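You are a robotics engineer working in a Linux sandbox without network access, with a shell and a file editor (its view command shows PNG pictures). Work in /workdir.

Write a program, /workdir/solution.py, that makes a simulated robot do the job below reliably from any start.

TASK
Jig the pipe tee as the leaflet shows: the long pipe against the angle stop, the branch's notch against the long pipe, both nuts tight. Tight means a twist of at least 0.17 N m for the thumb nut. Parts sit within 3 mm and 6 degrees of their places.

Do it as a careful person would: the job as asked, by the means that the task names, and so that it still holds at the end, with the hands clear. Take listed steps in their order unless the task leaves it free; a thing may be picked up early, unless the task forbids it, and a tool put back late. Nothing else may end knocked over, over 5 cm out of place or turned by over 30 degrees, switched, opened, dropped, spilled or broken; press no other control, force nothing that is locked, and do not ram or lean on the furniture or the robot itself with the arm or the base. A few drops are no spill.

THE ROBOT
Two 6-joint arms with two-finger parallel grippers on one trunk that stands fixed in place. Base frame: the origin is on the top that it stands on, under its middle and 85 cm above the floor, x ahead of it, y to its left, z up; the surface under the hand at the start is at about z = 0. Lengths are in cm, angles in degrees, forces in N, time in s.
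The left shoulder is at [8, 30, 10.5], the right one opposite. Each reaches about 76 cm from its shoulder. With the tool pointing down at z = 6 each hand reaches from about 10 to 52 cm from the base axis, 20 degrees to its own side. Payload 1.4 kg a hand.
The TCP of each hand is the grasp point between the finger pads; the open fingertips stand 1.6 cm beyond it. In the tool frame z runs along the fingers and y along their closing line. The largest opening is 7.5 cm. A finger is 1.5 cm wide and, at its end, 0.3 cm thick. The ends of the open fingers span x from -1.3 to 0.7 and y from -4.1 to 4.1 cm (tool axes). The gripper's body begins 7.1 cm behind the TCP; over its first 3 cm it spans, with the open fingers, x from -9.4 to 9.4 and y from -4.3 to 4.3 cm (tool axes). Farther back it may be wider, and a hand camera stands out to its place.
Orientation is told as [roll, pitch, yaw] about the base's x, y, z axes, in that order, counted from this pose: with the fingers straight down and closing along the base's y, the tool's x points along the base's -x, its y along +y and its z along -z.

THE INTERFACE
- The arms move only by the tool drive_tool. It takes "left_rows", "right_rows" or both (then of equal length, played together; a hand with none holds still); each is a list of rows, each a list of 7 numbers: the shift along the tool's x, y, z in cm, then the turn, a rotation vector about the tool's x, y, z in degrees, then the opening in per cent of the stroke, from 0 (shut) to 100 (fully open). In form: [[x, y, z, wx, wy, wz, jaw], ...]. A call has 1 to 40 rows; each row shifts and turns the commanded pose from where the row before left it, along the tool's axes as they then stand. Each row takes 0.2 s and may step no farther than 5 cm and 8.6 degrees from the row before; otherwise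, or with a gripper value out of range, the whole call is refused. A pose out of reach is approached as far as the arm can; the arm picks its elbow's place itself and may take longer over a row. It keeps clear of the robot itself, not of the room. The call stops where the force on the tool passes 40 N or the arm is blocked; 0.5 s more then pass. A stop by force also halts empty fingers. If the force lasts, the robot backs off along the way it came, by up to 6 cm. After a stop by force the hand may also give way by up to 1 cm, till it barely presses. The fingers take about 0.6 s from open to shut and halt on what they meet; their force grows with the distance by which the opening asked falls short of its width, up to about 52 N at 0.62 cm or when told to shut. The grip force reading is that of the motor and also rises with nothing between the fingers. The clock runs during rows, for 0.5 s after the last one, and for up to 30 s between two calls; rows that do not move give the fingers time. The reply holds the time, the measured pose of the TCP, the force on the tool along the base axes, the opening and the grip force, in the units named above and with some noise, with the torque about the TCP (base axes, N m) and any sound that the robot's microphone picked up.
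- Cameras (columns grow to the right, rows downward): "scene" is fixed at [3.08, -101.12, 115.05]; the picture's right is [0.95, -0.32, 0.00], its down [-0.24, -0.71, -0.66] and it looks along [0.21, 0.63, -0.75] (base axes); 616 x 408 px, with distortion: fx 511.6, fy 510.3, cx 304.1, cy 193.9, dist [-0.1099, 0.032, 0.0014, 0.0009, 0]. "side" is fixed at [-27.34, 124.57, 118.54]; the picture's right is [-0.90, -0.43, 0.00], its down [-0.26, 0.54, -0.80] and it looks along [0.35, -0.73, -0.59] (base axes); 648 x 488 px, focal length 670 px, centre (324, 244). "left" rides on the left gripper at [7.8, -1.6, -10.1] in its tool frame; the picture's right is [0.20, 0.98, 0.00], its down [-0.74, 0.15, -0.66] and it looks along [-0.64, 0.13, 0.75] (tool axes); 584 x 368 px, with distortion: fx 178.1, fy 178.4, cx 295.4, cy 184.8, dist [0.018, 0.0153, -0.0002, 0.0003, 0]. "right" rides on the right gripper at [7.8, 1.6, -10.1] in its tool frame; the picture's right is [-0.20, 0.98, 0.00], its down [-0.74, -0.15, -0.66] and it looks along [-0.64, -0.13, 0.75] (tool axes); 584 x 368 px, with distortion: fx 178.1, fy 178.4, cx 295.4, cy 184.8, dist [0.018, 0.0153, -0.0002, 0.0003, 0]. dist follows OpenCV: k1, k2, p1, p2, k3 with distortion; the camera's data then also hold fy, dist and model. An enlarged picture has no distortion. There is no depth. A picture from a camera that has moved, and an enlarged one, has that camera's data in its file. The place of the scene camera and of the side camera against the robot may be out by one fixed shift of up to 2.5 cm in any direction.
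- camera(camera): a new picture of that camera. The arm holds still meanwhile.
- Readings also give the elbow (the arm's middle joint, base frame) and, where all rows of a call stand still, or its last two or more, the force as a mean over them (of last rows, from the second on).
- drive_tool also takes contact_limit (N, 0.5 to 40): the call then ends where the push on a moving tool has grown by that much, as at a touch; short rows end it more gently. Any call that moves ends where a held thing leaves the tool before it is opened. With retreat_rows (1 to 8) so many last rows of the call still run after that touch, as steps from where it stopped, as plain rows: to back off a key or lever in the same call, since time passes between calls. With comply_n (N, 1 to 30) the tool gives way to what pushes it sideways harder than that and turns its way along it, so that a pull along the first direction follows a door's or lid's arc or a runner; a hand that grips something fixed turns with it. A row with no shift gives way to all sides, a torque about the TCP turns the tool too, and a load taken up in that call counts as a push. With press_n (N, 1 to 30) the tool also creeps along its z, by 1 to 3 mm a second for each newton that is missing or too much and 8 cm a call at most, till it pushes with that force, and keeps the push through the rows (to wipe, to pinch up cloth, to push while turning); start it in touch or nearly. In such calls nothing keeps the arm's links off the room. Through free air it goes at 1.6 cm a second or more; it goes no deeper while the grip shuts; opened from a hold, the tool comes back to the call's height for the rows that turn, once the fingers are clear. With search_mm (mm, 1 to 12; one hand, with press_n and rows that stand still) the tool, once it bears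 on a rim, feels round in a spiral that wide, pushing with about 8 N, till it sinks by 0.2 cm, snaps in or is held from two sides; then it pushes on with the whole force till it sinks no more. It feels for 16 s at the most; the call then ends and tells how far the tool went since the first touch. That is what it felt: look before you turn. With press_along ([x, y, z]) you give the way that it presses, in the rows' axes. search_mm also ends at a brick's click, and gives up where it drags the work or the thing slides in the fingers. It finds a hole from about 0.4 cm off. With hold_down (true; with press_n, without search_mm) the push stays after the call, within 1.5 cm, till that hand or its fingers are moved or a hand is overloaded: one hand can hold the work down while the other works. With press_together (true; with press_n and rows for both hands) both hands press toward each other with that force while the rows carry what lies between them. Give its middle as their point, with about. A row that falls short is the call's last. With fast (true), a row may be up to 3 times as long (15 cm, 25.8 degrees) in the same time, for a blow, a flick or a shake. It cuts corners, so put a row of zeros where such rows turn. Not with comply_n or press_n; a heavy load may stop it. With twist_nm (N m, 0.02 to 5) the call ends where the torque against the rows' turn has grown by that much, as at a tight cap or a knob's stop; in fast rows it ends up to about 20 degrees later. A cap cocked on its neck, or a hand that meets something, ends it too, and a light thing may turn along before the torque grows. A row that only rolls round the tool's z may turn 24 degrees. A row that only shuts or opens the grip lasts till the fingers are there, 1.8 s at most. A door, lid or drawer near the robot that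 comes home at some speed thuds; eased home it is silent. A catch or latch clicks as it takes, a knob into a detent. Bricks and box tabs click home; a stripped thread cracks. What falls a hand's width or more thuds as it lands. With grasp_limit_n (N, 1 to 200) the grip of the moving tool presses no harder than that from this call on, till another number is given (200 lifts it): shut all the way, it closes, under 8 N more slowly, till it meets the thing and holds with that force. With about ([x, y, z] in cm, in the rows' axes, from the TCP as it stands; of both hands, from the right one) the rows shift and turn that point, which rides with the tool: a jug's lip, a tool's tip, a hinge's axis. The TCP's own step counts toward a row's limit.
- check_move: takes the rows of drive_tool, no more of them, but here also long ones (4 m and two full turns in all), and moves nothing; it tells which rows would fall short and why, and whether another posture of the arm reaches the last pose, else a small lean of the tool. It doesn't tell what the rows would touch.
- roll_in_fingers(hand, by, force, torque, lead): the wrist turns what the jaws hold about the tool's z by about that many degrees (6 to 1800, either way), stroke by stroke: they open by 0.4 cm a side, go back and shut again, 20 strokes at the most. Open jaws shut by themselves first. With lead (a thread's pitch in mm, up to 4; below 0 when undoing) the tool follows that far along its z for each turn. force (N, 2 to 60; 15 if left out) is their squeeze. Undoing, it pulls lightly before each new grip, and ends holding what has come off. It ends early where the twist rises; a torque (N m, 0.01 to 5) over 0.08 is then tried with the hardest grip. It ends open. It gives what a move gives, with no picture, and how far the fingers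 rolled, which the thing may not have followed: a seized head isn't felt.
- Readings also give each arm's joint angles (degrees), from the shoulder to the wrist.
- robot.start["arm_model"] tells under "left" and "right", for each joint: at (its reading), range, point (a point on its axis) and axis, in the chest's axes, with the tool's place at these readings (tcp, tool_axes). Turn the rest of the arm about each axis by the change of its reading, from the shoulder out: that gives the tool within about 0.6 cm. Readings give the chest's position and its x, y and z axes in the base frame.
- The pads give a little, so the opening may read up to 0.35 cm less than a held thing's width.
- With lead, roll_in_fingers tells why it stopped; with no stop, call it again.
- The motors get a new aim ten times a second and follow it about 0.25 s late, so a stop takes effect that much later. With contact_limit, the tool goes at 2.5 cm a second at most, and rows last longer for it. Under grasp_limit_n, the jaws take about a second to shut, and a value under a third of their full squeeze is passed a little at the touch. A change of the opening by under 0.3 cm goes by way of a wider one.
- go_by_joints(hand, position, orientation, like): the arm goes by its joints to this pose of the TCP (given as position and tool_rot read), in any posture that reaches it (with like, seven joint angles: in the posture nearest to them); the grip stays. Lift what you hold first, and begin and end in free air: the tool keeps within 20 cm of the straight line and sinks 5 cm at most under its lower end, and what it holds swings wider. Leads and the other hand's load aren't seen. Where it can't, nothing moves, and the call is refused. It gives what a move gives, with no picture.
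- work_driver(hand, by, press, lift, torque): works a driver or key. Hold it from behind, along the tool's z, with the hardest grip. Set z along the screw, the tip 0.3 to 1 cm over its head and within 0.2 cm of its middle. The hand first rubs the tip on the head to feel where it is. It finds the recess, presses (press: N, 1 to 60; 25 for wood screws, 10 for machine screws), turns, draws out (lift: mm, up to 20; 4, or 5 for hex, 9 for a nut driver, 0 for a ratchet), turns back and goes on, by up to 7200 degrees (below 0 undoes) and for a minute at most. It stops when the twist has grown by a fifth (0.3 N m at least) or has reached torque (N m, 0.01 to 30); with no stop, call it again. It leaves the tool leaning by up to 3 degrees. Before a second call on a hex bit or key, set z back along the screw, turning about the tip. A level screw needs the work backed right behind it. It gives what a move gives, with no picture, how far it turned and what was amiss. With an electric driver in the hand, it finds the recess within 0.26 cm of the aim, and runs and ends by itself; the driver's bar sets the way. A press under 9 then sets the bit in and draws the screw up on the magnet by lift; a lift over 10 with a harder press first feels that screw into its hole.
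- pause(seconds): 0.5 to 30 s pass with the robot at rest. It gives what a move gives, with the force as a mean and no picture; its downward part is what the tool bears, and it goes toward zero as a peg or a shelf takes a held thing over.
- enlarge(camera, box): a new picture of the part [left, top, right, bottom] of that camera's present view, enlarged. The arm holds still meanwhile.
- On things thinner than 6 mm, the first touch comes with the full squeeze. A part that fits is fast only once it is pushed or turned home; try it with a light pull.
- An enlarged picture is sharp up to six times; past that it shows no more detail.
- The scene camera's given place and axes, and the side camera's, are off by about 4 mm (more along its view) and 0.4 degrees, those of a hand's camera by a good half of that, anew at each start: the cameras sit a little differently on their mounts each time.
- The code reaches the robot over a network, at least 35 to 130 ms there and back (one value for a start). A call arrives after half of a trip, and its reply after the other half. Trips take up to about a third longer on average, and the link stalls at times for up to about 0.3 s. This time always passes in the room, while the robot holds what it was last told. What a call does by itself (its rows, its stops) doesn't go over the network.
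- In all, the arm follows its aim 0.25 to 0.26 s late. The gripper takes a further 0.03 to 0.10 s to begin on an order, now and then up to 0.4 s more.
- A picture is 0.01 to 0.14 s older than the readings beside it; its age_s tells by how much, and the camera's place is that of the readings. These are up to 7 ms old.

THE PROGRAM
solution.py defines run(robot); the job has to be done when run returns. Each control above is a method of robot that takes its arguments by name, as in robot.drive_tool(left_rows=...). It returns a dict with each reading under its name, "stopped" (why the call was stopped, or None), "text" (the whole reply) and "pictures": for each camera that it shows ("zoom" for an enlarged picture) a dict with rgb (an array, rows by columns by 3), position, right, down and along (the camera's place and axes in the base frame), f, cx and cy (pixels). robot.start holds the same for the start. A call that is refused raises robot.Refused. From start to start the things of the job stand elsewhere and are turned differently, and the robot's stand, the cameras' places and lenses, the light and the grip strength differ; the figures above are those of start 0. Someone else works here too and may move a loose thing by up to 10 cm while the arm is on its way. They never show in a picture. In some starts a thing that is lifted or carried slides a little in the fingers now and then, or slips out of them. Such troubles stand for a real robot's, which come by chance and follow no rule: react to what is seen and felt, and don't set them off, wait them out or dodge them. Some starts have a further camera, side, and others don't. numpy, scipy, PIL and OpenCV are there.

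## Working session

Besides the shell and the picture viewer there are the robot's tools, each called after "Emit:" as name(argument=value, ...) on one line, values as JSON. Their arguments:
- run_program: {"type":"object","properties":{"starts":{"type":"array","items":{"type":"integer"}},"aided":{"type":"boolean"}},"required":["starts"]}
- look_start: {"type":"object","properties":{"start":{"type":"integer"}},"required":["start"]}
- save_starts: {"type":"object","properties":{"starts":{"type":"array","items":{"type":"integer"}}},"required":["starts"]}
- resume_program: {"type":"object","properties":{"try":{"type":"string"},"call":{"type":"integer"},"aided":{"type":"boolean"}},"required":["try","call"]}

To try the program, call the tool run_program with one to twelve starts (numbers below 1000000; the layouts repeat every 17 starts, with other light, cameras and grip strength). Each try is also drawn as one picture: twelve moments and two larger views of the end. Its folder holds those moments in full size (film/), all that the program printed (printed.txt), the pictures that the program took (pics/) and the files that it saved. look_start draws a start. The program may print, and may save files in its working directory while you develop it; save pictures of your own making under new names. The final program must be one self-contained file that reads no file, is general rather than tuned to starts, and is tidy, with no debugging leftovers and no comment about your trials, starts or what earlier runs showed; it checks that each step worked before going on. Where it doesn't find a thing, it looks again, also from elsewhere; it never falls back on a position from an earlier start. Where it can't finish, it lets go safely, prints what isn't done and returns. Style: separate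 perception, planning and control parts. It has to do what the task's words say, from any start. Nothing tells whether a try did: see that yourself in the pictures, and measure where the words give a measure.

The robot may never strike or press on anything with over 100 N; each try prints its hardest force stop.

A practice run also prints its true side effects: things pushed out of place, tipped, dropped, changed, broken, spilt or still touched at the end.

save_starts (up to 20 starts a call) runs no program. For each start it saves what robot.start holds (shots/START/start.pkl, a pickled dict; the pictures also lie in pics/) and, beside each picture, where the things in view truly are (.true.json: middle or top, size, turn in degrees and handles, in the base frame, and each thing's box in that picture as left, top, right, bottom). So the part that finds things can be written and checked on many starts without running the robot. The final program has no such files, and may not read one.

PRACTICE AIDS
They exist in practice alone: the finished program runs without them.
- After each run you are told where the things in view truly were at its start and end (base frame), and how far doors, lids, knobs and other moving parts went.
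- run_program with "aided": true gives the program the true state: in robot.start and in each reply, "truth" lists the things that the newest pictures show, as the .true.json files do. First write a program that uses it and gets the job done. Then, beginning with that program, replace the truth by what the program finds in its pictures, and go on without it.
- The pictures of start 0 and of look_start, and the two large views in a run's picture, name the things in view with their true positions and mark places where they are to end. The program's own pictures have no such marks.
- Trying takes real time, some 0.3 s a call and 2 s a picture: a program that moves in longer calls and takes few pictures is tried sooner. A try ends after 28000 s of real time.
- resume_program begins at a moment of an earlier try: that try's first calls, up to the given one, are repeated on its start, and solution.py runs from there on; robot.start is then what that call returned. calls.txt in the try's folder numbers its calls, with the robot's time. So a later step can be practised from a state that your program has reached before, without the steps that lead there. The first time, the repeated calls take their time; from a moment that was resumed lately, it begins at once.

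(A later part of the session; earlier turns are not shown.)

```bash
cd /workdir; cat src/k_job.py
```

```text
# ============================================================================
# The job
# ============================================================================

class Job:
    MOST_ATTEMPTS = 30  # at one piece of the work, counting each carry and each recovery

    def __init__(self, robot):
        self.done = set()
        self.link = Link(robot)
        self.arms = [Arm(self.link, hand) for hand in HANDS]
        self.arms[0].partner, self.arms[1].partner = self.arms[::-1]
        self.scene = Scene(shift(200, 0, PLATE_HEIGHT))

    @property
    def workers(self):
        """The arms that have been calibrated."""
        return [arm for arm in self.arms if arm.calibrated]

    def look_out(self, arm, heading):
        """A wide view from high up; the heading counts in degrees towards the arm's own side."""
        arm.visit(self.scene, tucked(arm, np.sign(arm.kinematics.base[1]) * heading * DEG))
        return arm.look()

    def find_fixture(self):
        """Look round until two views agree on the plate's place."""
        seen = []
        for arm, heading in itertools.product(self.arms, (-15, -45, 15, 45)):
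            plate = find_plate(self.look_out(arm, heading), arm.tool)
            if plate is not None:
                for other in seen:
                    other = min(other @ HALF_TURNS, key=lambda pose: gap(pose, plate)[1])
                    distance, angle = gap(plate, other)
                    if distance < 3.5 and angle < 10:
                        self.scene = Scene(nudge(plate, difference(other, plate) / 2))
                        return True
                seen.append(plate)
        raise Trouble("the fixture plate is not to be seen")

    def plate_views(self, arm, count, seed):
        """Go and see the plate from several sides; gives the views that show it."""
        targets = apply(self.scene.plate, lattice(np.linspace(-11, 11, 4), np.linspace(-16, 16, 6), [0]))
        views = [arm.sight_plate(self.scene, view) for view in arm.tour(self.scene, targets, count, seed, (15, 20))]
        return [view for view in views if view]

    def calibrate(self, arm):
        """Learn an arm's errors from pictures of the plate, anew if too few of them agree; gives these."""
        for seed in (0, 3):
            arm.calibration, arm.calibrated, views = Calibration(arm.kinematics), False, []
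            for turn in range(3):
                views += self.plate_views(arm, 6 - len(views), seed + turn) if len(views) < 6 else []
            if len(views) >= 4:
                arm.calibrated = True
                return views
        return []

    def survey(self, centre, count, reach=16.0, seed=0):
        """Views of the table around a point, by the arm that is nearest."""
        arm = min(self.workers, key=lambda arm: norm(arm.calibration.base - centre))
        steps = np.linspace(-reach, reach, 7)
        return list(arm.tour(self.scene, centre * [1, 1, 0] + lattice(steps, steps, [2.5]), count, seed))

    def missing(self, kind):
        return sum(step.kind is kind for step in STEPS) - sum(part.kind is kind for part in self.scene.parts)

    def detect(self, views, low, high, fallen=False):
        """Add the missing parts that the views show within the bounds; gives the places of doubtful ones."""
        kinds = [kind for kind in KINDS if self.missing(kind)]
        note("detect", views, low, high, kinds)
        hull = Hull(views, low, high, {kind.colour for kind in kinds}, self.scene.slabs())
        doubtful = []
        for kind in kinds:
            parts, places = find_parts(views, hull, kind, self.missing(kind), self.scene, fallen)
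            self.scene.parts += parts
            doubtful += sorted(places, key=lambda item: -item[0])[:self.missing(kind)]
        note("parts", [(part.kind.name[:4], part.middle.round(1)) for part in self.scene.parts if part.kind in kinds])
        return [place for _, place in doubtful]

    def search(self, places, seed=0):
        """Look around these places, then all over the work area and beyond it, until no part is missing.
        Wherever something doubtful shows, take a closer look."""
        corners = np.concatenate([slab.corners for slab in self.scene.slabs()])
        low, high = corners.min(0), corners.max(0)
        start = places[0] if places else self.scene.plate[:3, 3]
        patches = lattice([low[0] + 1, high[0] - 4, high[0] + 14], np.linspace(low[1], high[1], 5), [0])
        patches = sorted(patches, key=lambda patch: norm(patch - start) + 30 * (patch[0] > high[0]))
        seen = []
        for centre in list(places) + patches:
            for reach in (12.0, 4.0):
                if not any(map(self.missing, KINDS)):
                    return
                views = self.survey(centre, 4, reach, seed + len(seen))
                doubtful = self.detect(views, centre - reach - 9, centre + reach + 9, True) if views else []
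                doubtful = [place for place in doubtful if all(norm(place - other) > 3 for other in seen)]
                if not doubtful:
                    break
                centre = doubtful[0]
                seen += [centre] * (reach > 4)

    def take_stock(self):
        """Calibrate the arms that can work at the plate, and find the boards and the parts."""
        scene, views = self.scene, []
        for arm in self.arms[::-1] if self.arms[0].parked else self.arms:
            if norm(arm.kinematics.base - scene.plate[:3, 3]) < 62:
                close = self.calibrate(arm)
                if close:
                    scene.plate = orient_plate(close, scene.plate) if not views else scene.plate
                    views += close + [self.look_out(arm, heading) for heading in (-50, 0, 50)]
        if not self.workers:
            raise Trouble("the fixture plate is not seen clearly enough")
        middle = scene.plate[:3, 3]
        scene.boards = find_boards(views, middle - (30, 60, 0), middle + (30, 60, 0))
        for board in sorted(scene.boards, key=lambda board: board[1, 3]):
            views += self.survey(board[:3, 3], 4)
        corners = np.concatenate([slab.corners for slab in scene.slabs()])
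        low, high = corners.min(0) - 12, corners.max(0) + 12
        scene.boards = find_boards(views, low, high)
        self.search(self.detect(views, low, high))
        return True

    def seated(self, step):
        return next((part for part in self.scene.parts if part.step is step), None)

    def nearest_worker(self, part):
        return min(self.workers, key=lambda arm: norm(arm.calibration.base - part.middle))

    def candidates(self, kind):
        """The loose parts of a kind, the nearest first. Those on the plate, where they are in the way, come alone."""
        parts = [part for part in self.scene.parts if part.kind is kind and not part.step]
        parts = [part for part in parts if self.scene.over_plate(part.middle, 1.0)] or parts
        return sorted(parts, key=lambda part: norm(part.middle - self.scene.plate[:3, 3]))

    def dislodge(self, parts, step, setbacks):
        """No hand can take these parts: push one to a better place, or else doubt what has been seen of them."""
        if setbacks:
            part = parts[setbacks % len(parts)]
            Handling(self.nearest_worker(part), self.scene, part).inspect()
            plan = plan_shove(self.workers, self.scene, part, setbacks)
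            note("shove", plan and (plan[0].hand, plan[1][:3, 3], plan[1][:3, 2], plan[2]))
            if plan:
                Handling(plan[0], self.scene, part).shove(*plan[1:])
                raise Lost(part, how="had to be pushed to a better place")
        places = np.array([apply(self.scene.plate, step.seat[:3, 3])] + [part.middle for part in parts])
        near = [part for part in self.scene.parts if not part.step and norm(places - part.middle).min() < 14]
        raise Lost(*parts, *(part for part in near if part not in parts), how="seems to be out of reach")

    def advance(self, step, setbacks):
        """Make one carry towards a step; tells whether the step is done."""
        if self.seated(step):
            return True
        holder = next((arm for arm in self.arms if arm.held), None)
        if holder and holder.held.kind is not step.kind:
            self.let_go(holder)
            return False
        parts = [holder.held] if holder else self.candidates(step.kind)
        if not parts:
            self.search([], setbacks)
            raise Trouble(f"no {step.kind.name} was in sight")
        if step.kind.is_pipe and not holder:
            Handling(self.nearest_worker(parts[0]), self.scene, parts[0]).study()
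        for part in parts:
            if not holder and step.fits(self.scene.plate, part.pose):
                part.pose, part.step = self.scene.plate @ step.seat, step
                return True
        cost, stances, part = np.inf, [], None
        for candidate in parts:
            plan = (*plan_carry(self.workers, self.scene, candidate, step, setbacks), candidate)
            cost, stances, part = plan if plan[0] < cost else (cost, stances, part)
            if cost < 8.0 and not setbacks:
                break
        if not stances:
            if not holder:
                self.dislodge(parts, step, setbacks)
            self.let_go(holder)
            raise Trouble(f"the hands cannot get the {step.kind.name} to its place")
        handling = Handling(stances[0].arm, self.scene, part)
        if not holder:
            handling.take(stances[0])
        handling.put(stances[1], step)
        return part.step is step

    def fit_nut(self, step, setbacks):
        """Put a nut on its stud and run it down; tells whether that is done."""
        if not self.advance(step, setbacks):
            return False
        with Screwing(self.workers, self.scene, self.seated(step)) as screwing:
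            screwing.run_down()
        return True

    def tighten(self, step, most):
        with Screwing(self.workers, self.scene, self.seated(step)) as screwing:
            screwing.tighten(most)
        return True

    def recheck(self, kind):
        """See that a seated part which nothing holds has stayed in place; if not, its step is open again."""
        part = next((part for part in self.scene.parts if part.kind is kind and part.step), None)
        if part:
            step = self.reopen(part)
            Handling(self.nearest_worker(part), self.scene, part).inspect()
            if step.fits(self.scene.plate, part.pose):
                part.step = step
        return part if part and part.step else None

    def reopen(self, part):
        step, part.step = part.step, None
        self.done.discard(f"setting {step.name}")
        return step

    def straighten(self, limit, setbacks):
        """Keep the branch's roll within a limit (degrees): it lies loose, and creeps round while the nuts are turned."""
        for turn in range(4):
            branch = self.recheck(BRANCH)
            if not branch:
                return False
            step = branch.step
            roll = step.miss(self.scene.plate, branch.pose)[1][2]
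            note("roll", roll)
            if abs(roll) < min(limit + turn + setbacks, 6 + setbacks):
                return True
            stances = plan_carry(self.workers, self.scene, branch, step, setbacks)[1]
            if not stances:
                break
            Handling(stances[0].arm, self.scene, branch).roll_back(stances[0], roll, self.scene.plate[:3, 0])
            branch.step = step
        raise Trouble("the branch does not lie straight")

    def let_go(self, arm):
        """Lower what a hand holds until it bears on something, and open the fingers."""
        handling = Handling(arm, self.scene, arm.held)
        lowest = apply(arm.tool @ arm.hold, arm.held.kind.shape.corners)[:, 2].min()
        arm.feel(moved(arm.tool, -(lowest + 0.3) * Z), 7)
        handling.release(arm.reading("opening") + 1.5)

    def back_off(self):
        """Draw the working hand back from whatever it touches."""
        for arm in self.arms:
            if not arm.parked:
                if arm.held:
                    Handling(arm, self.scene, arm.held).pull_free()
                elif arm.jaw == 0:
                    arm.open(arm.reading("opening") + 1.2)
                arm.line(arm.forward(raised(arm, arm.tool, 3.5)), 0.6)

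    def recover(self, trouble, setbacks):
        """Get clear, see that the plate is in place, find what has been lost, and look at what it may have struck."""
        if isinstance(trouble, Lost):
            self.scene.parts = [part for part in self.scene.parts if part not in trouble.parts]
            self.done -= {f"setting {part.step.name}" for part in trouble.parts if part.step}
        if isinstance(trouble, Bumped) and Space(self.scene, self.arms[0]).excursion(trouble.point[None]) > 3:
            self.scene.furniture.append(drum(4, 0, max(trouble.point[2], 1), *trouble.point[:2]))
        self.back_off()
        for arm in self.workers:
            if arm.misses and not arm.parked:
                self.plate_views(arm, 2, setbacks)
        if isinstance(trouble, Lost):
            self.search([part.middle for part in trouble.parts], setbacks)
        if isinstance(trouble, Dropped) and self.scene.over_plate(trouble.parts[0].middle, 5):
            seated = [part.kind for part in self.scene.parts if part.step]
            for kind, holder in ((STOP, PIN), (LONG_PIPE, CLAMP)):
                if holder not in seated:
                    self.recheck(kind)

    def tasks(self):
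        """The work in the leaflet's order: for each piece its name and an attempt, which is given the number of
        setbacks so far and tells whether the piece is done."""
        tasks = {"finding the fixture": lambda _: self.find_fixture(), "finding the parts": lambda _: self.take_stock()}
        for step in STEPS:
            tasks[f"setting {step.name}"] = functools.partial(self.fit_nut if step.kind is NUT else self.advance, step)
            if step.kind is BRANCH:
                tasks["checking the branch"] = functools.partial(self.straighten, 4.5)
        tasks["straightening the branch"] = functools.partial(self.straighten, 2.5)
        tasks["tightening the second nut"] = lambda _: self.tighten(STEPS[-1], 240)
        tasks["tightening the first nut"] = lambda _: self.tighten(STEPS[-2], 90)
        tasks["checking the branch once more"] = functools.partial(self.straighten, 5.0)
        return tasks

    def work(self):
        """Make attempts at the first piece of work that is open until none is; gives the names of those left undone."""
        tasks, attempts, setbacks, trouble = self.tasks(), collections.Counter(), collections.Counter(), None
        while True:
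            undone = [name for name in tasks if name not in self.done]
            name = undone[0] if undone else None
            if not undone or attempts[name] >= self.MOST_ATTEMPTS:
                return undone
            attempts[name] += 1
            try:
                if trouble:
                    self.recover(trouble, setbacks[name])
                    trouble = None
                    continue
                note("step", name)
                if tasks[name](setbacks[name]):
                    self.done.add(name)
                    note("done", name)
            except Trouble as new_trouble:
                trouble = new_trouble
                setbacks[name] += 1
                print(f"While {name}: {trouble}.")
                note("trouble", trouble)

    def withdraw(self):
        """Leave the hands empty and clear of the work."""
        for arm in self.arms * 2:
            try:
                if arm.held:
                    self.let_go(arm)
                arm.park(self.scene)
            except Trouble as trouble:
                print(f"While drawing back the {arm.hand} arm: {trouble}.")


def run(robot):
    job = Job(robot)
    undone = job.work()
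    print(f"Giving up. Not done: {', '.join(undone)}." if undone else "The tee is jigged and both nuts are tight.")
    job.withdraw()
```

```bash
cd /workdir; cat src/j_skills.py src/i_control.py
```

```text
class Handling:
    """Takes a part up and puts it down with one arm, by sight and by touch."""

    def __init__(self, arm, scene, part):
        self.arm, self.scene, self.part, self.kind = arm, scene, part, part.kind

    def locate(self, on_plate=False, prior=LYING):
        """Look at the part where it lies; gives the view."""
        arm, part = self.arm, self.part
        view = arm.look(self.kind.region(part.pose, 5.0 if on_plate else 2.0))
        view = on_plate and arm.sight_plate(self.scene, view) or view
        merit, pose = follow_loose(view, self.scene, part, prior)
        if merit < self.kind.convincing:
            raise Lost(part)
        part.pose = pose
        return view

    def study(self):
        """Look at the ends of a pipe, which the views from close by do not show."""
        arm, part = self.arm, self.part
        views = []
        for side in (-1, 1):
            outward = side * part.pose[:3, 2]
            end = part.middle + (self.kind.shape.corners[:, 2].max() - 1.0) * outward
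            for view in arm.tour(self.scene, end + lattice(*[(-2.2, 2.2)] * 3), 1, 0, (10, 19), outward + Z):
                if self.scene.over_plate(part.middle, 4):
                    arm.sight_plate(self.scene, arm.look(apply(self.scene.plate, PLATE.points)))
                views.append(view.placed(arm.camera))
        merit, pose = study_pipe(views, self.scene, part)
        if merit < self.kind.convincing:
            raise Lost(part)
        part.pose = pose

    def inspect(self):
        """Go and look whether a part that has been seated is still there."""
        if self.kind.is_pipe:
            return self.study()
        for _ in self.arm.tour(self.scene, self.kind.region(self.part.pose, 0.0), 1):
            self.locate(True)

    def regard(self, with_plate):
        """Look how the part sits in the fingers, and where the plate is from there."""
        arm = self.arm
        region = self.kind.region(arm.tool @ arm.hold, 1.0)
        if with_plate:
            region = np.r_[region, ring(7, PLATE_HEIGHT, *arm.tool[:2, 3], count=8)]
        view = arm.look(region)
        view = with_plate and arm.sight_plate(self.scene, view) or view
        merit, pose = follow_held(view, self.scene, self.part, arm.tool, arm.hold)
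        if merit > self.kind.convincing:
            arm.hold = inverse(arm.tool) @ pose
        self.part.pose = arm.tool @ arm.hold

    def standoff(self, grasp):
        """The shift that takes the fingertips from a grasp to just clear of the part."""
        tool = self.part.pose @ grasp
        way = approach_line(tool)
        reach = (apply(self.part.pose, self.kind.shape.corners) - apply(tool, GRIPPER.END * Z)) @ way
        return min(reach.max() + 0.8, 4.5) * way

    def grip(self, stance, force):
        """Bring the fingers around the part and shut them."""
        arm, part = self.arm, self.part
        part.pose, part.step = self.kind.nearest(part.pose, stance.pose), None
        standoff = self.standoff(stance.grasp)
        arm.visit(self.scene, raised(arm, moved(part.pose @ stance.grasp, standoff), 2.5))
        arm.open(stance.opening)
        views = []
        for _ in range(2):
            views.append(self.locate())
            if len(views) > 1 and not self.kind.is_pipe:
                part.pose = triangulate(views, self.scene, part)
            distance, angle = gap(part.pose @ stance.grasp, stance.pose @ stance.grasp)
            if distance > 1.5 or angle > 12:
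                raise Trouble(f"the {self.kind.name} lies otherwise than planned")
            arm.alight(moved(part.pose @ stance.grasp, standoff), unit(standoff), 0.1)
        if arm.feel(part.pose @ stance.grasp, 7) > 0.3:
            raise Trouble(f"the fingers met something on their way around the {self.kind.name}")
        if not self.kind.is_pipe:
            part.pose = triangulate(views + [arm.look(self.kind.region(part.pose, 1.0))], self.scene, part)
        note("at grasp", difference(part.pose @ stance.grasp, arm.tool) / [1, 1, 1, DEG, DEG, DEG])
        if not arm.shut(stance.width, force):
            raise Trouble(f"the fingers did not close on the {self.kind.name} as they should")
        slid = apply(inverse(arm.tool) @ part.pose, stance.grasp[:3, 3])
        arm.held, arm.hold = part, shift(slid[0], 0, slid[2]) @ stance.hold

    def take(self, stance):
        self.grip(stance, 50)
        self.arm.line(moved(self.arm.tool, stance.rise * Z), 0.5)
        self.regard(False)

    def roll_back(self, stance, roll, way):
        """Roll the branch back by so many degrees where it lies in its vee block, and push it home along a way."""
        arm = self.arm
        self.grip(stance, 15)
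        goal = swung(arm.tool, self.part.middle, rot(-roll * DEG * self.part.pose[:3, 2]))
        for _ in range(2):
            arm.drive(stepped(arm.tool, goal, 0.2, 1.5))
            note("rolled", difference(goal, arm.tool) / [1, 1, 1, DEG, DEG, DEG], arm.reading("contact_force"))
        arm.line(moved(arm.tool, 0.45 * way), 0.1, contact_limit=6)
        note("pushed", difference(goal, arm.tool) / [1, 1, 1, DEG, DEG, DEG], arm.reading("contact_force"))
        self.release(stance.opening)

    def shove(self, tool, stroke):
        """Push the part along with the shut fingertips, from a pose behind it."""
        arm, back = self.arm, -tool[:3, 2]
        arm.visit(self.scene, raised(arm, moved(tool, 4 * back), 3))
        arm.open(0.05)
        arm.alight(moved(tool, 3.2 * back), back, 0.15)
        if arm.feel(tool, 7) < 0.5:
            arm.feel(moved(tool, stroke), 12)
            self.part.pose = moved(self.part.pose, (arm.tool - tool)[:3, 3] * [1, 1, 0])
        arm.line(moved(arm.tool, 4 * back - 0.5 * unit(stroke)), 0.6)

    def hover(self, goal, height):
        """Bring the held part exactly over a pose."""
        arm, above = self.arm, moved(goal, height * Z)
        arm.visit(self.scene, raised(arm, above @ inverse(arm.hold), 1.6))
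        for turn in range(5):
            self.regard(True)
            miss = difference(above, self.part.pose)
            note("hover", miss / [1, 1, 1, DEG, DEG, DEG])
            slack = 1.0 if turn < 3 else 2.5
            if turn and norm(miss[:2]) < 0.1 * slack and abs(miss[2]) < 0.5 and norm(miss[3:]) < slack * DEG:
                if arm.misses > 1:
                    raise Trouble("the fixture plate is not where it was")
                return
            if arm.solve(above @ inverse(arm.hold))[1] < 1:
                raise Trouble(f"the {self.kind.name} has slid too far in the fingers")
            arm.alight(above @ inverse(arm.hold))
        raise Trouble(f"the {self.kind.name} does not come to its place")

    def lower(self, goal, beyond=0.35):
        """Lower the held part to a pose and a little beyond; gives its height over the pose when it bears."""
        arm = self.arm
        arm.feel(moved(arm.tool, ((goal - arm.tool @ arm.hold)[2, 3] - beyond) * Z), 7)
        return (arm.tool @ arm.hold - goal)[2, 3]

    def lower_at(self, goal, height):
        """Lift the held part off what it bears on, bring it over a pose, and lower it again."""
        arm = self.arm
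        arm.line(moved(arm.tool, max(height + 0.3 - (arm.tool @ arm.hold - goal)[2, 3], 0.4) * Z), 0.3)
        arm.alight(moved(goal, (height + 0.3) * Z) @ inverse(arm.hold), Z, 0.05)
        return self.lower(goal)

    def gauge(self, excess):
        """The held part bears on something while it seems to be higher by an excess. The camera tells least along its
        line of sight, so that is where it has been misjudged."""
        arm = self.arm
        sight = unit(self.part.middle - arm.camera[:3, 3])
        if abs(excess) > 0.9:
            raise Trouble(f"the {self.kind.name} met something on its way down")
        error = np.r_[sight[:2] * np.clip(excess / sight[2], -0.45, 0.45), excess]
        arm.hold = inverse(arm.tool) @ moved(arm.tool @ arm.hold, -error)
        note("gauge", error)

    def insert(self, goal, entry):
        """Lower the held part into its holes. If it lands on their rims, try around that place."""
        along = unit((self.part.middle - self.arm.camera[:3, 3]) * [1, 1, 0])
        across, home = np.cross(Z, along), 0.3 if self.kind is NUT else 0.6
        if self.kind is NUT:  # it sinks so little that the height of the stud's tip has to be felt first
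            height = self.lower_at(moved(goal, 0.6 * across), entry + 0.5)
            if height < -0.25:
                raise Trouble("the stud is not where it should be")
        else:
            height = self.lower(goal)
            note("lowered", height)
            if height < home:
                return
        self.gauge(height - entry)
        height = entry
        for ahead, aside in ((0, 0), (1, 0), (-1, 0), (0, 1), (0, -1), (2, 0), (-2, 0), (1, 1), (-1, -1), (1, -1), (-1, 1)):
            height = self.lower_at(moved(goal, 0.16 * (ahead * along + aside * across)), max(height, entry))
            note("lowered", height)
            if height < home:
                return
        raise Trouble(f"the {self.kind.name} does not go home")

    def slide(self, goal, way):
        """Slide the held pipe along its vee blocks until it touches."""
        arm = self.arm
        arm.line(moved(arm.tool, 0.25 * Z), 0.15)
        stalls = 0
        for _ in range(7):
            left = (goal - arm.tool @ arm.hold)[:3, 3] @ way
            arm.line(moved(arm.tool, (max(left, 0) + 0.5) * way), 0.3, contact_limit=3 + 5 * self.kind.mass + 2 * stalls)
            now = (goal - arm.tool @ arm.hold)[:3, 3] @ way
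            note("slide", "%.2f %.2f" % (left, now), arm.reading("contact_force"), (arm.tool @ arm.hold - goal)[2, 3])
            stalls += now > left - 0.1
            if stalls > (2 if now > 0.4 else 0) or now < -self.kind.mass * 2:
                break
        self.lower(goal, 0.2)

    def release(self, opening):
        arm, part = self.arm, self.part
        part.pose = arm.tool @ arm.hold
        standoff = self.standoff(inverse(arm.hold))
        arm.open(opening)
        arm.still(2)
        arm.held = None
        arm.line(moved(arm.tool, standoff), 0.6)

    def pull_free(self):
        """Lift the held part a little; if it is stuck, leave it where it is."""
        arm = self.arm
        if all(arm.line(moved(arm.tool, 1.5 * Z), 0.3, contact_limit=14) for _ in range(2)):
            self.release(arm.reading("opening") + 1.2)
            self.locate(True)

    def put(self, stance, step):
        """Put the held part down on its way, or seat it for a step."""
        arm, part = self.arm, self.part
        if stance.use == "take":
            self.hover(stance.pose, 0.8)
            if self.lower(stance.pose) > 0.7:
                raise Trouble(f"the {self.kind.name} met something on its way down")
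        else:
            slide = self.scene.plate[:3, :3] @ step.slide
            self.hover(moved(stance.pose, -slide), step.entry + 0.7)
            self.insert(moved(stance.pose, -slide), step.entry)
            if slide.any():
                self.slide(stance.pose, unit(slide))
        self.release(stance.opening)
        if self.kind.is_pipe:
            self.study()
        elif stance.use == "seat":
            part.pose = stance.pose
            self.locate(True, SEATED)
        else:
            self.locate(True)
        note("put", difference(stance.pose, self.kind.nearest(part.pose, stance.pose)) / [1, 1, 1, DEG, DEG, DEG])
        if stance.use == "seat":
            if not step.fits(self.scene.plate, part.pose):
                raise Trouble(f"{step.name} does not sit right")
            part.pose, part.step = stance.pose, step


class Screwing:
    """Turns a nut that sits on its stud, stroke by stroke, with the hand as upright over it as the wrist allows."""

    WIDTH, OPENING = 2.48, 3.9
    STEP = 8.0   # degrees a row
    TWIST = 0.3  # N m: well over the 0.17 that counts as tight, since the joints' friction blurs the reading

    def __init__(self, arms, scene, nut):
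        self.scene, self.nut = scene, nut
        self.foot = moved(scene.plate @ nut.step.seat, (CLAMP_HEIGHT - THREAD_HEIGHT) * Z)  # where it meets the clamp
        choices = list(itertools.product(arms, (0, 10, 20), (0, 2, 4, 6)))
        merits = [min(self.adopt(arm, pitch, tilt), 170) + 30 * (not arm.parked) - pitch - 8 * tilt - 99 * (self.span < 60)
                  for arm, pitch, tilt in choices]
        self.adopt(*choices[np.argmax(merits)])
        note("screwing", self.arm.hand, choices[np.argmax(merits)][1:], self.first, self.last)

    def adopt(self, arm, pitch, tilt):
        """Choose the arm, its hand's pitch about the closing line and its tilt outward (degrees); gives through how
        wide an angle it can then turn."""
        self.arm, self.tilt = arm, outward_tilt(arm, self.foot, tilt)
        self.grasp = frame(TOOL_DOWN, 1.05 * Z) @ spin(Y, -pitch) @ shift(z=-1.05)
        angles = np.arange(0, 720, 3.0)
        labels, count = ndimage.label(arm.solve(self.tool(angles, 0.4))[1] > 3)
        widest = angles[labels == 1 + np.argmax(np.bincount(labels)[1:])] if count else [0.0]
        self.first, self.last = widest[0], widest[-1]
        return self.span

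    @property
    def span(self):
        return self.last - self.first

    @property
    def height(self):
        """Of the nut above the clamp."""
        return (self.nut.pose - self.foot)[2, 3]

    def tool(self, angle, lift=0.0):
        """The hand's pose at the nut, turned clockwise by so many degrees."""
        nut = moved(self.foot, (max(self.height, 0) + lift) * Z)
        return swung(nut @ spin(Z, -np.asarray(angle)) @ self.grasp, apply(nut, NUT.middle), self.tilt)

    def angle(self, near):
        turn = -angle_about(Z, self.tool(near)[:3, 0], self.arm.tool[:3, 0]) / DEG
        return near + turn

    def measure(self):
        """Look how far down the nut has come. One that has been turned cannot have got away."""
        arm = self.arm
        view = arm.look(np.r_[NUT.region(self.nut.pose, 1.0), ring(8, PLATE_HEIGHT, *self.foot[:2, 3], count=8)])
        view = arm.sight_plate(self.scene, view) or view
        merit, pose = follow_loose(view, self.scene, self.nut, prior_information((0.03, 0.03, 0.3, 0.3, 0.3, 0.3)))
        note("nut height", self.height, (pose - self.foot)[2, 3])
        if merit > NUT.convincing and norm((pose - self.foot)[:2, 3]) < 1.0:
            return (pose - self.foot)[2, 3]
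        if self.height > THREAD_HEIGHT - CLAMP_HEIGHT - LEAD / 2:
            raise Lost(self.nut)
        return self.height

    def __enter__(self):
        """Bring the open fingers around the nut."""
        arm, angles = self.arm, np.linspace(self.first, self.last, 20)
        middle = angles[np.argmax(arm.solve(self.tool(angles, 1.5))[1])]
        if self.span < 30:
            raise Trouble("no hand can turn the nut")
        arm.visit(self.scene, raised(arm, self.tool(middle, 1.6), 1.5))
< truncated lines 305-321 >
...int(np.ceil(abs(goal - self.at) / step)) + 2)[1:]
        stopped = self.arm.drive(moved(self.tool(angles), -np.outer(np.linspace(0, sink, len(angles)), Z)), **options)
        self.at = self.angle((self.at + goal) / 2)
        return bool(stopped)

    def stroke(self, most, grip, twist, step):
        """Take the nut afresh and turn it by up to so many degrees; gives how far, and whether it resisted."""
        arm, start = self.arm, max(self.last - most, self.first)
        if self.at > start + 5:
            self.swing(start, self.STEP)
        if not arm.shut(self.WIDTH, grip):
            raise Trouble("the fingers did not close on the nut as they should")
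        start, goal = self.at, min(self.at + most, self.last)
        resisted = self.swing(goal, step, 0.05 + LEAD * (goal - start) / 360, twist_nm=twist)
        note("stroke", "%.0f" % (self.at - start), resisted, "h %.2f" % self.height, arm.reading("moment"), arm.reading("contact_force"), (arm.tool - self.tool(self.at))[:3, 3])
        self.nut.pose = moved(self.nut.pose, -LEAD * (self.at - start) / 360 * Z)
        arm.open(self.OPENING)
        return self.at - start, resisted

    def run_down(self):
        """Spin the nut down until it is about to meet the clamp, which one nut alone would tip."""
        for _ in range(3):
            for _ in range(60):
                if self.height < 0.005:
                    break
                turned, resisted = self.stroke(self.height / LEAD * 360, 15, 0.15, self.STEP)
                if resisted and turned < 20:
                    break
            seen = self.measure()
            self.nut.pose = moved(self.foot, (seen > 0.25) * (seen - 0.08) * Z)
            if seen <= 0.25:
                return
        raise Trouble("a nut does not run down its stud")

    def tighten(self, most):
        """Turn the nut, by at most so many degrees a stroke, until it twice withstands the twist without giving."""
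        firm = 0
        for _ in range(24):
            turned, resisted = self.stroke(most, 50, self.TWIST, 3.5 if not firm else 2.0)
            firm = firm + 1 if resisted and (not firm or turned < 25) else int(resisted)
            if firm >= 2:
                return
            most = 60 if resisted else most
        raise Trouble("a nut does not get tight")


# ============================================================================
# Control
# ============================================================================

class Link:
    """The robot's controls, with the latest readings."""

    def __init__(self, robot):
        self.robot, self.readings = robot, dict(robot.start)
        self.cameras = dict(robot.start["pictures"])

    def call(self, control, **arguments):
        try:
            reply = getattr(self.robot, control)(**arguments)
        except self.robot.Refused as refusal:
            raise Trouble(f"{control} was refused: {refusal}") from None
        self.readings.update(reply)
        return reply

    def picture(self, camera, pose=None, points=None):
        """A new picture; with points, enlarged to the part that shows them from the camera's pose."""
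        first = self.cameras[camera]
        size = np.array(first["rgb"].shape[1::-1])
        if points is not None:
            local = apply(inverse(told_pose(first) if pose is None else pose), points)
            local[:, 2] = np.maximum(local[:, 2], 0.3 * norm(local[:, :2]) + 0.1)
            distortion = np.array(first.get("dist", np.zeros(5)), float)
            pixels = cv2.projectPoints(local, np.zeros(3), np.zeros(3), camera_matrix(first), distortion)[0][:, 0]
            low, high = np.clip(pixels.min(0), 0, size), np.clip(pixels.max(0), 0, size)
            extent = size * np.clip(((high - low) / size).max(), 0.17, 1)
            if extent[0] < 0.85 * size[0]:
                corner = np.clip((low + high - extent) / 2, 0, size - extent)
                box_ = [int(value) for value in np.r_[corner, corner + extent]]
                return self.call("enlarge", camera=camera, box=box_)["pictures"]["zoom"]
        return self.call("camera", camera=camera)["pictures"][camera]


class Arm:
    """One arm with its hand and camera. Poses are true poses in the world frame."""

    def __init__(self, link, hand):
        start = link.readings
        self.link, self.hand = link, hand
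        self.kinematics = Kinematics(start["arm_model"][hand], np.array(start["chest position"]))
        self.calibration = Calibration(self.kinematics)
        self.mount = inverse(reading_pose(start, hand)) @ told_pose(link.cameras[hand])
        self.view = View(link.cameras[hand], self.mount, GRIPPER.solids(GRIPPER.STROKE))
        shoulder, elbow = self.kinematics.points[1:3]
        self.upper_arm = drum(4.5, -4, norm(elbow - shoulder) + 4).at(frame(turn_between(Z, elbow - shoulder), shoulder))
        self.jaw = GRIPPER.STROKE  # the opening that is asked for
        self.partner, self.parked, self.calibrated = None, False, False
        self.misses = 0  # how many pictures in a row have not shown the plate where it should be
        self.held = self.hold = None  # the part in the fingers, and its pose in the tool's frame

    def reading(self, name):
        return np.array(self.link.readings[f"{self.hand}_{name}"])

    @property
    def load(self):
        return self.held.kind.mass if self.held else 0.0

    @property
    def joints(self):
        return self.kinematics.solve(reading_pose(self.link.readings, self.hand))[0]

    @property
    def tool(self):
        return self.forward(self.joints)

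    @property
    def camera(self):
        return self.tool @ self.calibration.camera_seat @ self.mount

    def forward(self, joints):
        return self.calibration.tool(joints, self.load)

    def shoulder(self, joints):
        """The displacement of the upper arm from the model's reference posture."""
        calibration = self.calibration
        return calibration.stand(calibration.values) @ self.kinematics.links(joints + calibration.values[:6])[1]

    def solve(self, tools):
        return self.calibration.joints(tools, self.load)

    def outline(self):
        """Points of the hand and of what it holds in the tool's frame, and the clearance that each needs."""
        if not self.held:
            return GRIPPER.points(self.jaw), GRIPPER.allowance
        skin = apply(self.hold, self.held.kind.shape.skin)
        return np.r_[GRIPPER.points(self.reading("opening")), skin], np.r_[GRIPPER.allowance, np.zeros(len(skin))]

    def obstacles(self, with_hand):
        """The robot's own solids that this hand has to keep clear of."""
        other = self.partner
        pillars = [drum(4.5, 0, 13, *self.calibration.base[:2]), drum(13, 0, 45, *other.calibration.base[:2])]
        trunk = apply(self.calibration.stand(self.calibration.values), np.zeros(3))[:2]
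        pillars += [drum(5.5, 0, 10, *trunk), drum(2.5, 10, 45, *trunk)]
        return pillars + with_hand * [Solid(apply(other.tool, GRIPPER.points(GRIPPER.STROKE)[::7]))]

    def drive(self, tools, **options):
        """Move through the poses, one row each; tells why the move was stopped, if it was."""
        corners = self.kinematics.forward(np.r_[[self.joints], self.solve(np.asarray(tools))[0]])
        readings = np.array([corners[0], *(pose for a, b in zip(corners, corners[1:]) for pose in stepped(a, b, 4.8, 8.4))])
        steps = difference(inverse(readings[:-1]) @ readings[1:], np.eye(4)) / [1, 1, 1, DEG, DEG, DEG]
        rows = np.c_[steps, np.full(len(steps), 100 * self.jaw / GRIPPER.STROKE)].tolist()
        for first in range(0, len(rows), 40):
            stopped = self.link.call("drive_tool", **{self.hand + "_rows": rows[first:first + 40]}, **options)["stopped"]
            self.check_grip(stopped)
            if stopped and "passed its limit" in stopped:
                raise Bumped(self.hand, self.contact_point())
            if stopped:
                return stopped
        return None

    def contact_point(self):
        """The point of the hand, or of what it holds, that best explains the force and the torque on it."""
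        points = apply(self.tool, self.outline()[0])
        moments = np.cross(points - self.tool[:3, 3], self.reading("contact_force")) / 100
        return points[np.argmin(norm(moments - self.reading("moment")))]

    def check_grip(self, stopped):
        """Raise Dropped if the fingers have closed on nothing where they held a part."""
        if self.held and stopped and "left the tool" in stopped:
            self.still(3)
        if self.held and self.reading("opening") < 0.3:
            part = self.held
            part.pose, self.held = self.tool @ self.hold, None
            raise Dropped(part)

    def line(self, goal, stride=1.5, **options):
        """Move straight to the goal, by at most stride a row."""
        return self.drive(stepped(self.tool, goal, stride), **options)

    def heading(self, tool):
        x, y, _ = tool[:3, 3] - self.calibration.base
        return np.arctan2(y, x)

    def posture(self, tool):
        joints, margin = self.solve(tool)
        if margin < 0:
            raise Trouble(f"a pose is out of the {self.hand} arm's reach")
        return joints

    def park(self, scene):
        """Draw the arm in and turn it aside, out of the way of the other arm."""
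        if not self.parked:
            self.travel(scene, tucked(self, self.heading(self.tool)))
            self.travel(scene, tucked(self, np.sign(self.kinematics.base[1]) * 80 * DEG))
            self.parked = True

    def visit(self, scene, joints):
        """Take a posture in the work area, with the other arm out of the way."""
        self.partner.park(scene)
        if self.parked:
            self.parked = False
            self.travel(scene, tucked(self, self.heading(self.forward(joints))))
        self.travel(scene, joints)

    def travel(self, scene, joints):
        """Go to a posture through free air."""
        for _ in range(2):
            stopped = self.drive(plan_path(Space(scene, self), joints)[1:])
            distance, angle = gap(self.tool, self.forward(joints))
            if distance < 2 and angle < 5:
                return
        raise Trouble(f"the {self.hand} hand did not get to its goal ({stopped})")

    def still(self, count=1, **options):
        """Rows that leave the tool where it is; the options may press or search with it."""
        rows = [[0] * 6 + [100 * self.jaw / GRIPPER.STROKE]] * count
        return self.link.call("drive_tool", **{self.hand + "_rows": rows}, **options)

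    def open(self, opening):
        self.jaw = float(np.clip(opening, 0, GRIPPER.STROKE))
        self.still()

    def shut(self, width, force):
        """Shut the fingers on something of a width; tells whether they stop at about that."""
        self.jaw = 0.0
        self.still(grasp_limit_n=force)
        for _ in range(3):
            before = self.reading("opening")
            if before < width - 0.02:
                break
            self.still(2)
            if abs(self.reading("opening") - before) < 0.04:
                break
        note("width", self.reading("opening"), width)
        return -0.5 < self.reading("opening") - width < 0.35

    def alight(self, goal, way=Z, tolerance=0.07):
        """Come to a pose exactly: always from the same side, so that the joints' friction leaves the same lag."""
        for turn in range(4):
            miss = difference(goal, self.tool)
            if norm(np.cross(miss[:3], way)) < tolerance and abs(miss[:3] @ way) < 0.25 and norm(miss[3:]) < 0.6 * DEG:
                break
            aim = nudge(goal, -0.35 * miss) if norm(miss[:3]) < 0.3 and turn else goal
            back = moved(aim, 0.8 * way)
            self.drive(stepped(self.tool, back, 1.0) + [back] + stepped(back, aim, 0.3))
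            note("alight", difference(goal, self.tool) / [1, 1, 1, DEG, DEG, DEG])

    def feel(self, goal, force):
        """Move slowly towards a goal until something firm is in the way; gives the distance that is left."""
        way = unit(goal[:3, 3] - self.tool[:3, 3])
        left = np.inf
        for _ in range(4):
            before, stopped = left, self.line(goal, 0.4, contact_limit=force)
            left = (goal[:3, 3] - self.tool[:3, 3]) @ way
            note("feel", "%.2f" % left, self.reading("contact_force"), bool(stopped))
            if left < (0.1 if stopped else 0.25) or left > before - 0.12:
                break
        return left

    def look(self, points=None):
        picture = self.link.picture(self.hand, self.camera, points)
        hand = [solid.at(self.tool) for solid in GRIPPER.solids(self.reading("opening"))]
        return View(picture, self.camera, hand + [self.upper_arm.at(self.shoulder(self.joints))])

    def tour(self, scene, targets, count, seed=0, heights=(13, 20), front=None):
        """Take postures from which the hand's camera sees the targets, and give a view from each."""
        for joints in plan_views(Space(scene, self), targets, count, seed, heights, front):
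            try:
                self.visit(scene, joints)
            except Dropped:
                raise
            except Trouble as trouble:
                note("tour", trouble)
                continue
            yield self.look(targets)

    def sight_plate(self, scene, view):
        """Improve the calibration by a picture of the plate; gives the view with its camera's pose put right."""
        tool = self.tool @ self.calibration.camera_seat
        hiders = [solid for part in scene.parts if part is not self.held for solid in part.solids()]
        if self.held:
            hiders += [solid.at(self.tool @ self.hold) for solid in self.held.kind.shape.solids]
        fit = fit_plate(view, scene.plate, tool, hiders)
        if fit.count > 150 and fit.support < (0.45 if self.calibrated else 0.85) or not self.calibration.sightings:
            rival = search_plate(view, scene.plate, tool, hiders, *((0, 21) if self.calibrated else ()))
            fit = rival if rival.support > max(fit.support, 0.55) else fit
        note("plate", self, view, fit)
        seen = scene.plate @ inverse(fit.pose) @ tool
        error = difference(tool, seen)
        if not self.calibrated:
            if fit.support < 0.55 or fit.count < 150 or self.calibration.sightings and norm(error[:2]) > 3.2:
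                return None
        elif fit.support < (0.45 if norm(error[3:5]) < 1.5 * DEG else 0.62) or fit.count < 40:
            self.misses += fit.support < 0.45 and fit.count > 25
            return None
        elif fit.count > 100 and (norm(error[:2]) > 0.9 or abs(error[5]) > 1.8 * DEG):
            scene.move_plate(nudge(seen, error * [1, 1, 0, 0, 0, 1]) @ inverse(seen))
            raise Trouble("the fixture plate has been pushed")
        self.misses = 0
        self.calibration.learn(self.joints, self.load, seen, fit.information)
        return view.placed(self.camera)
```

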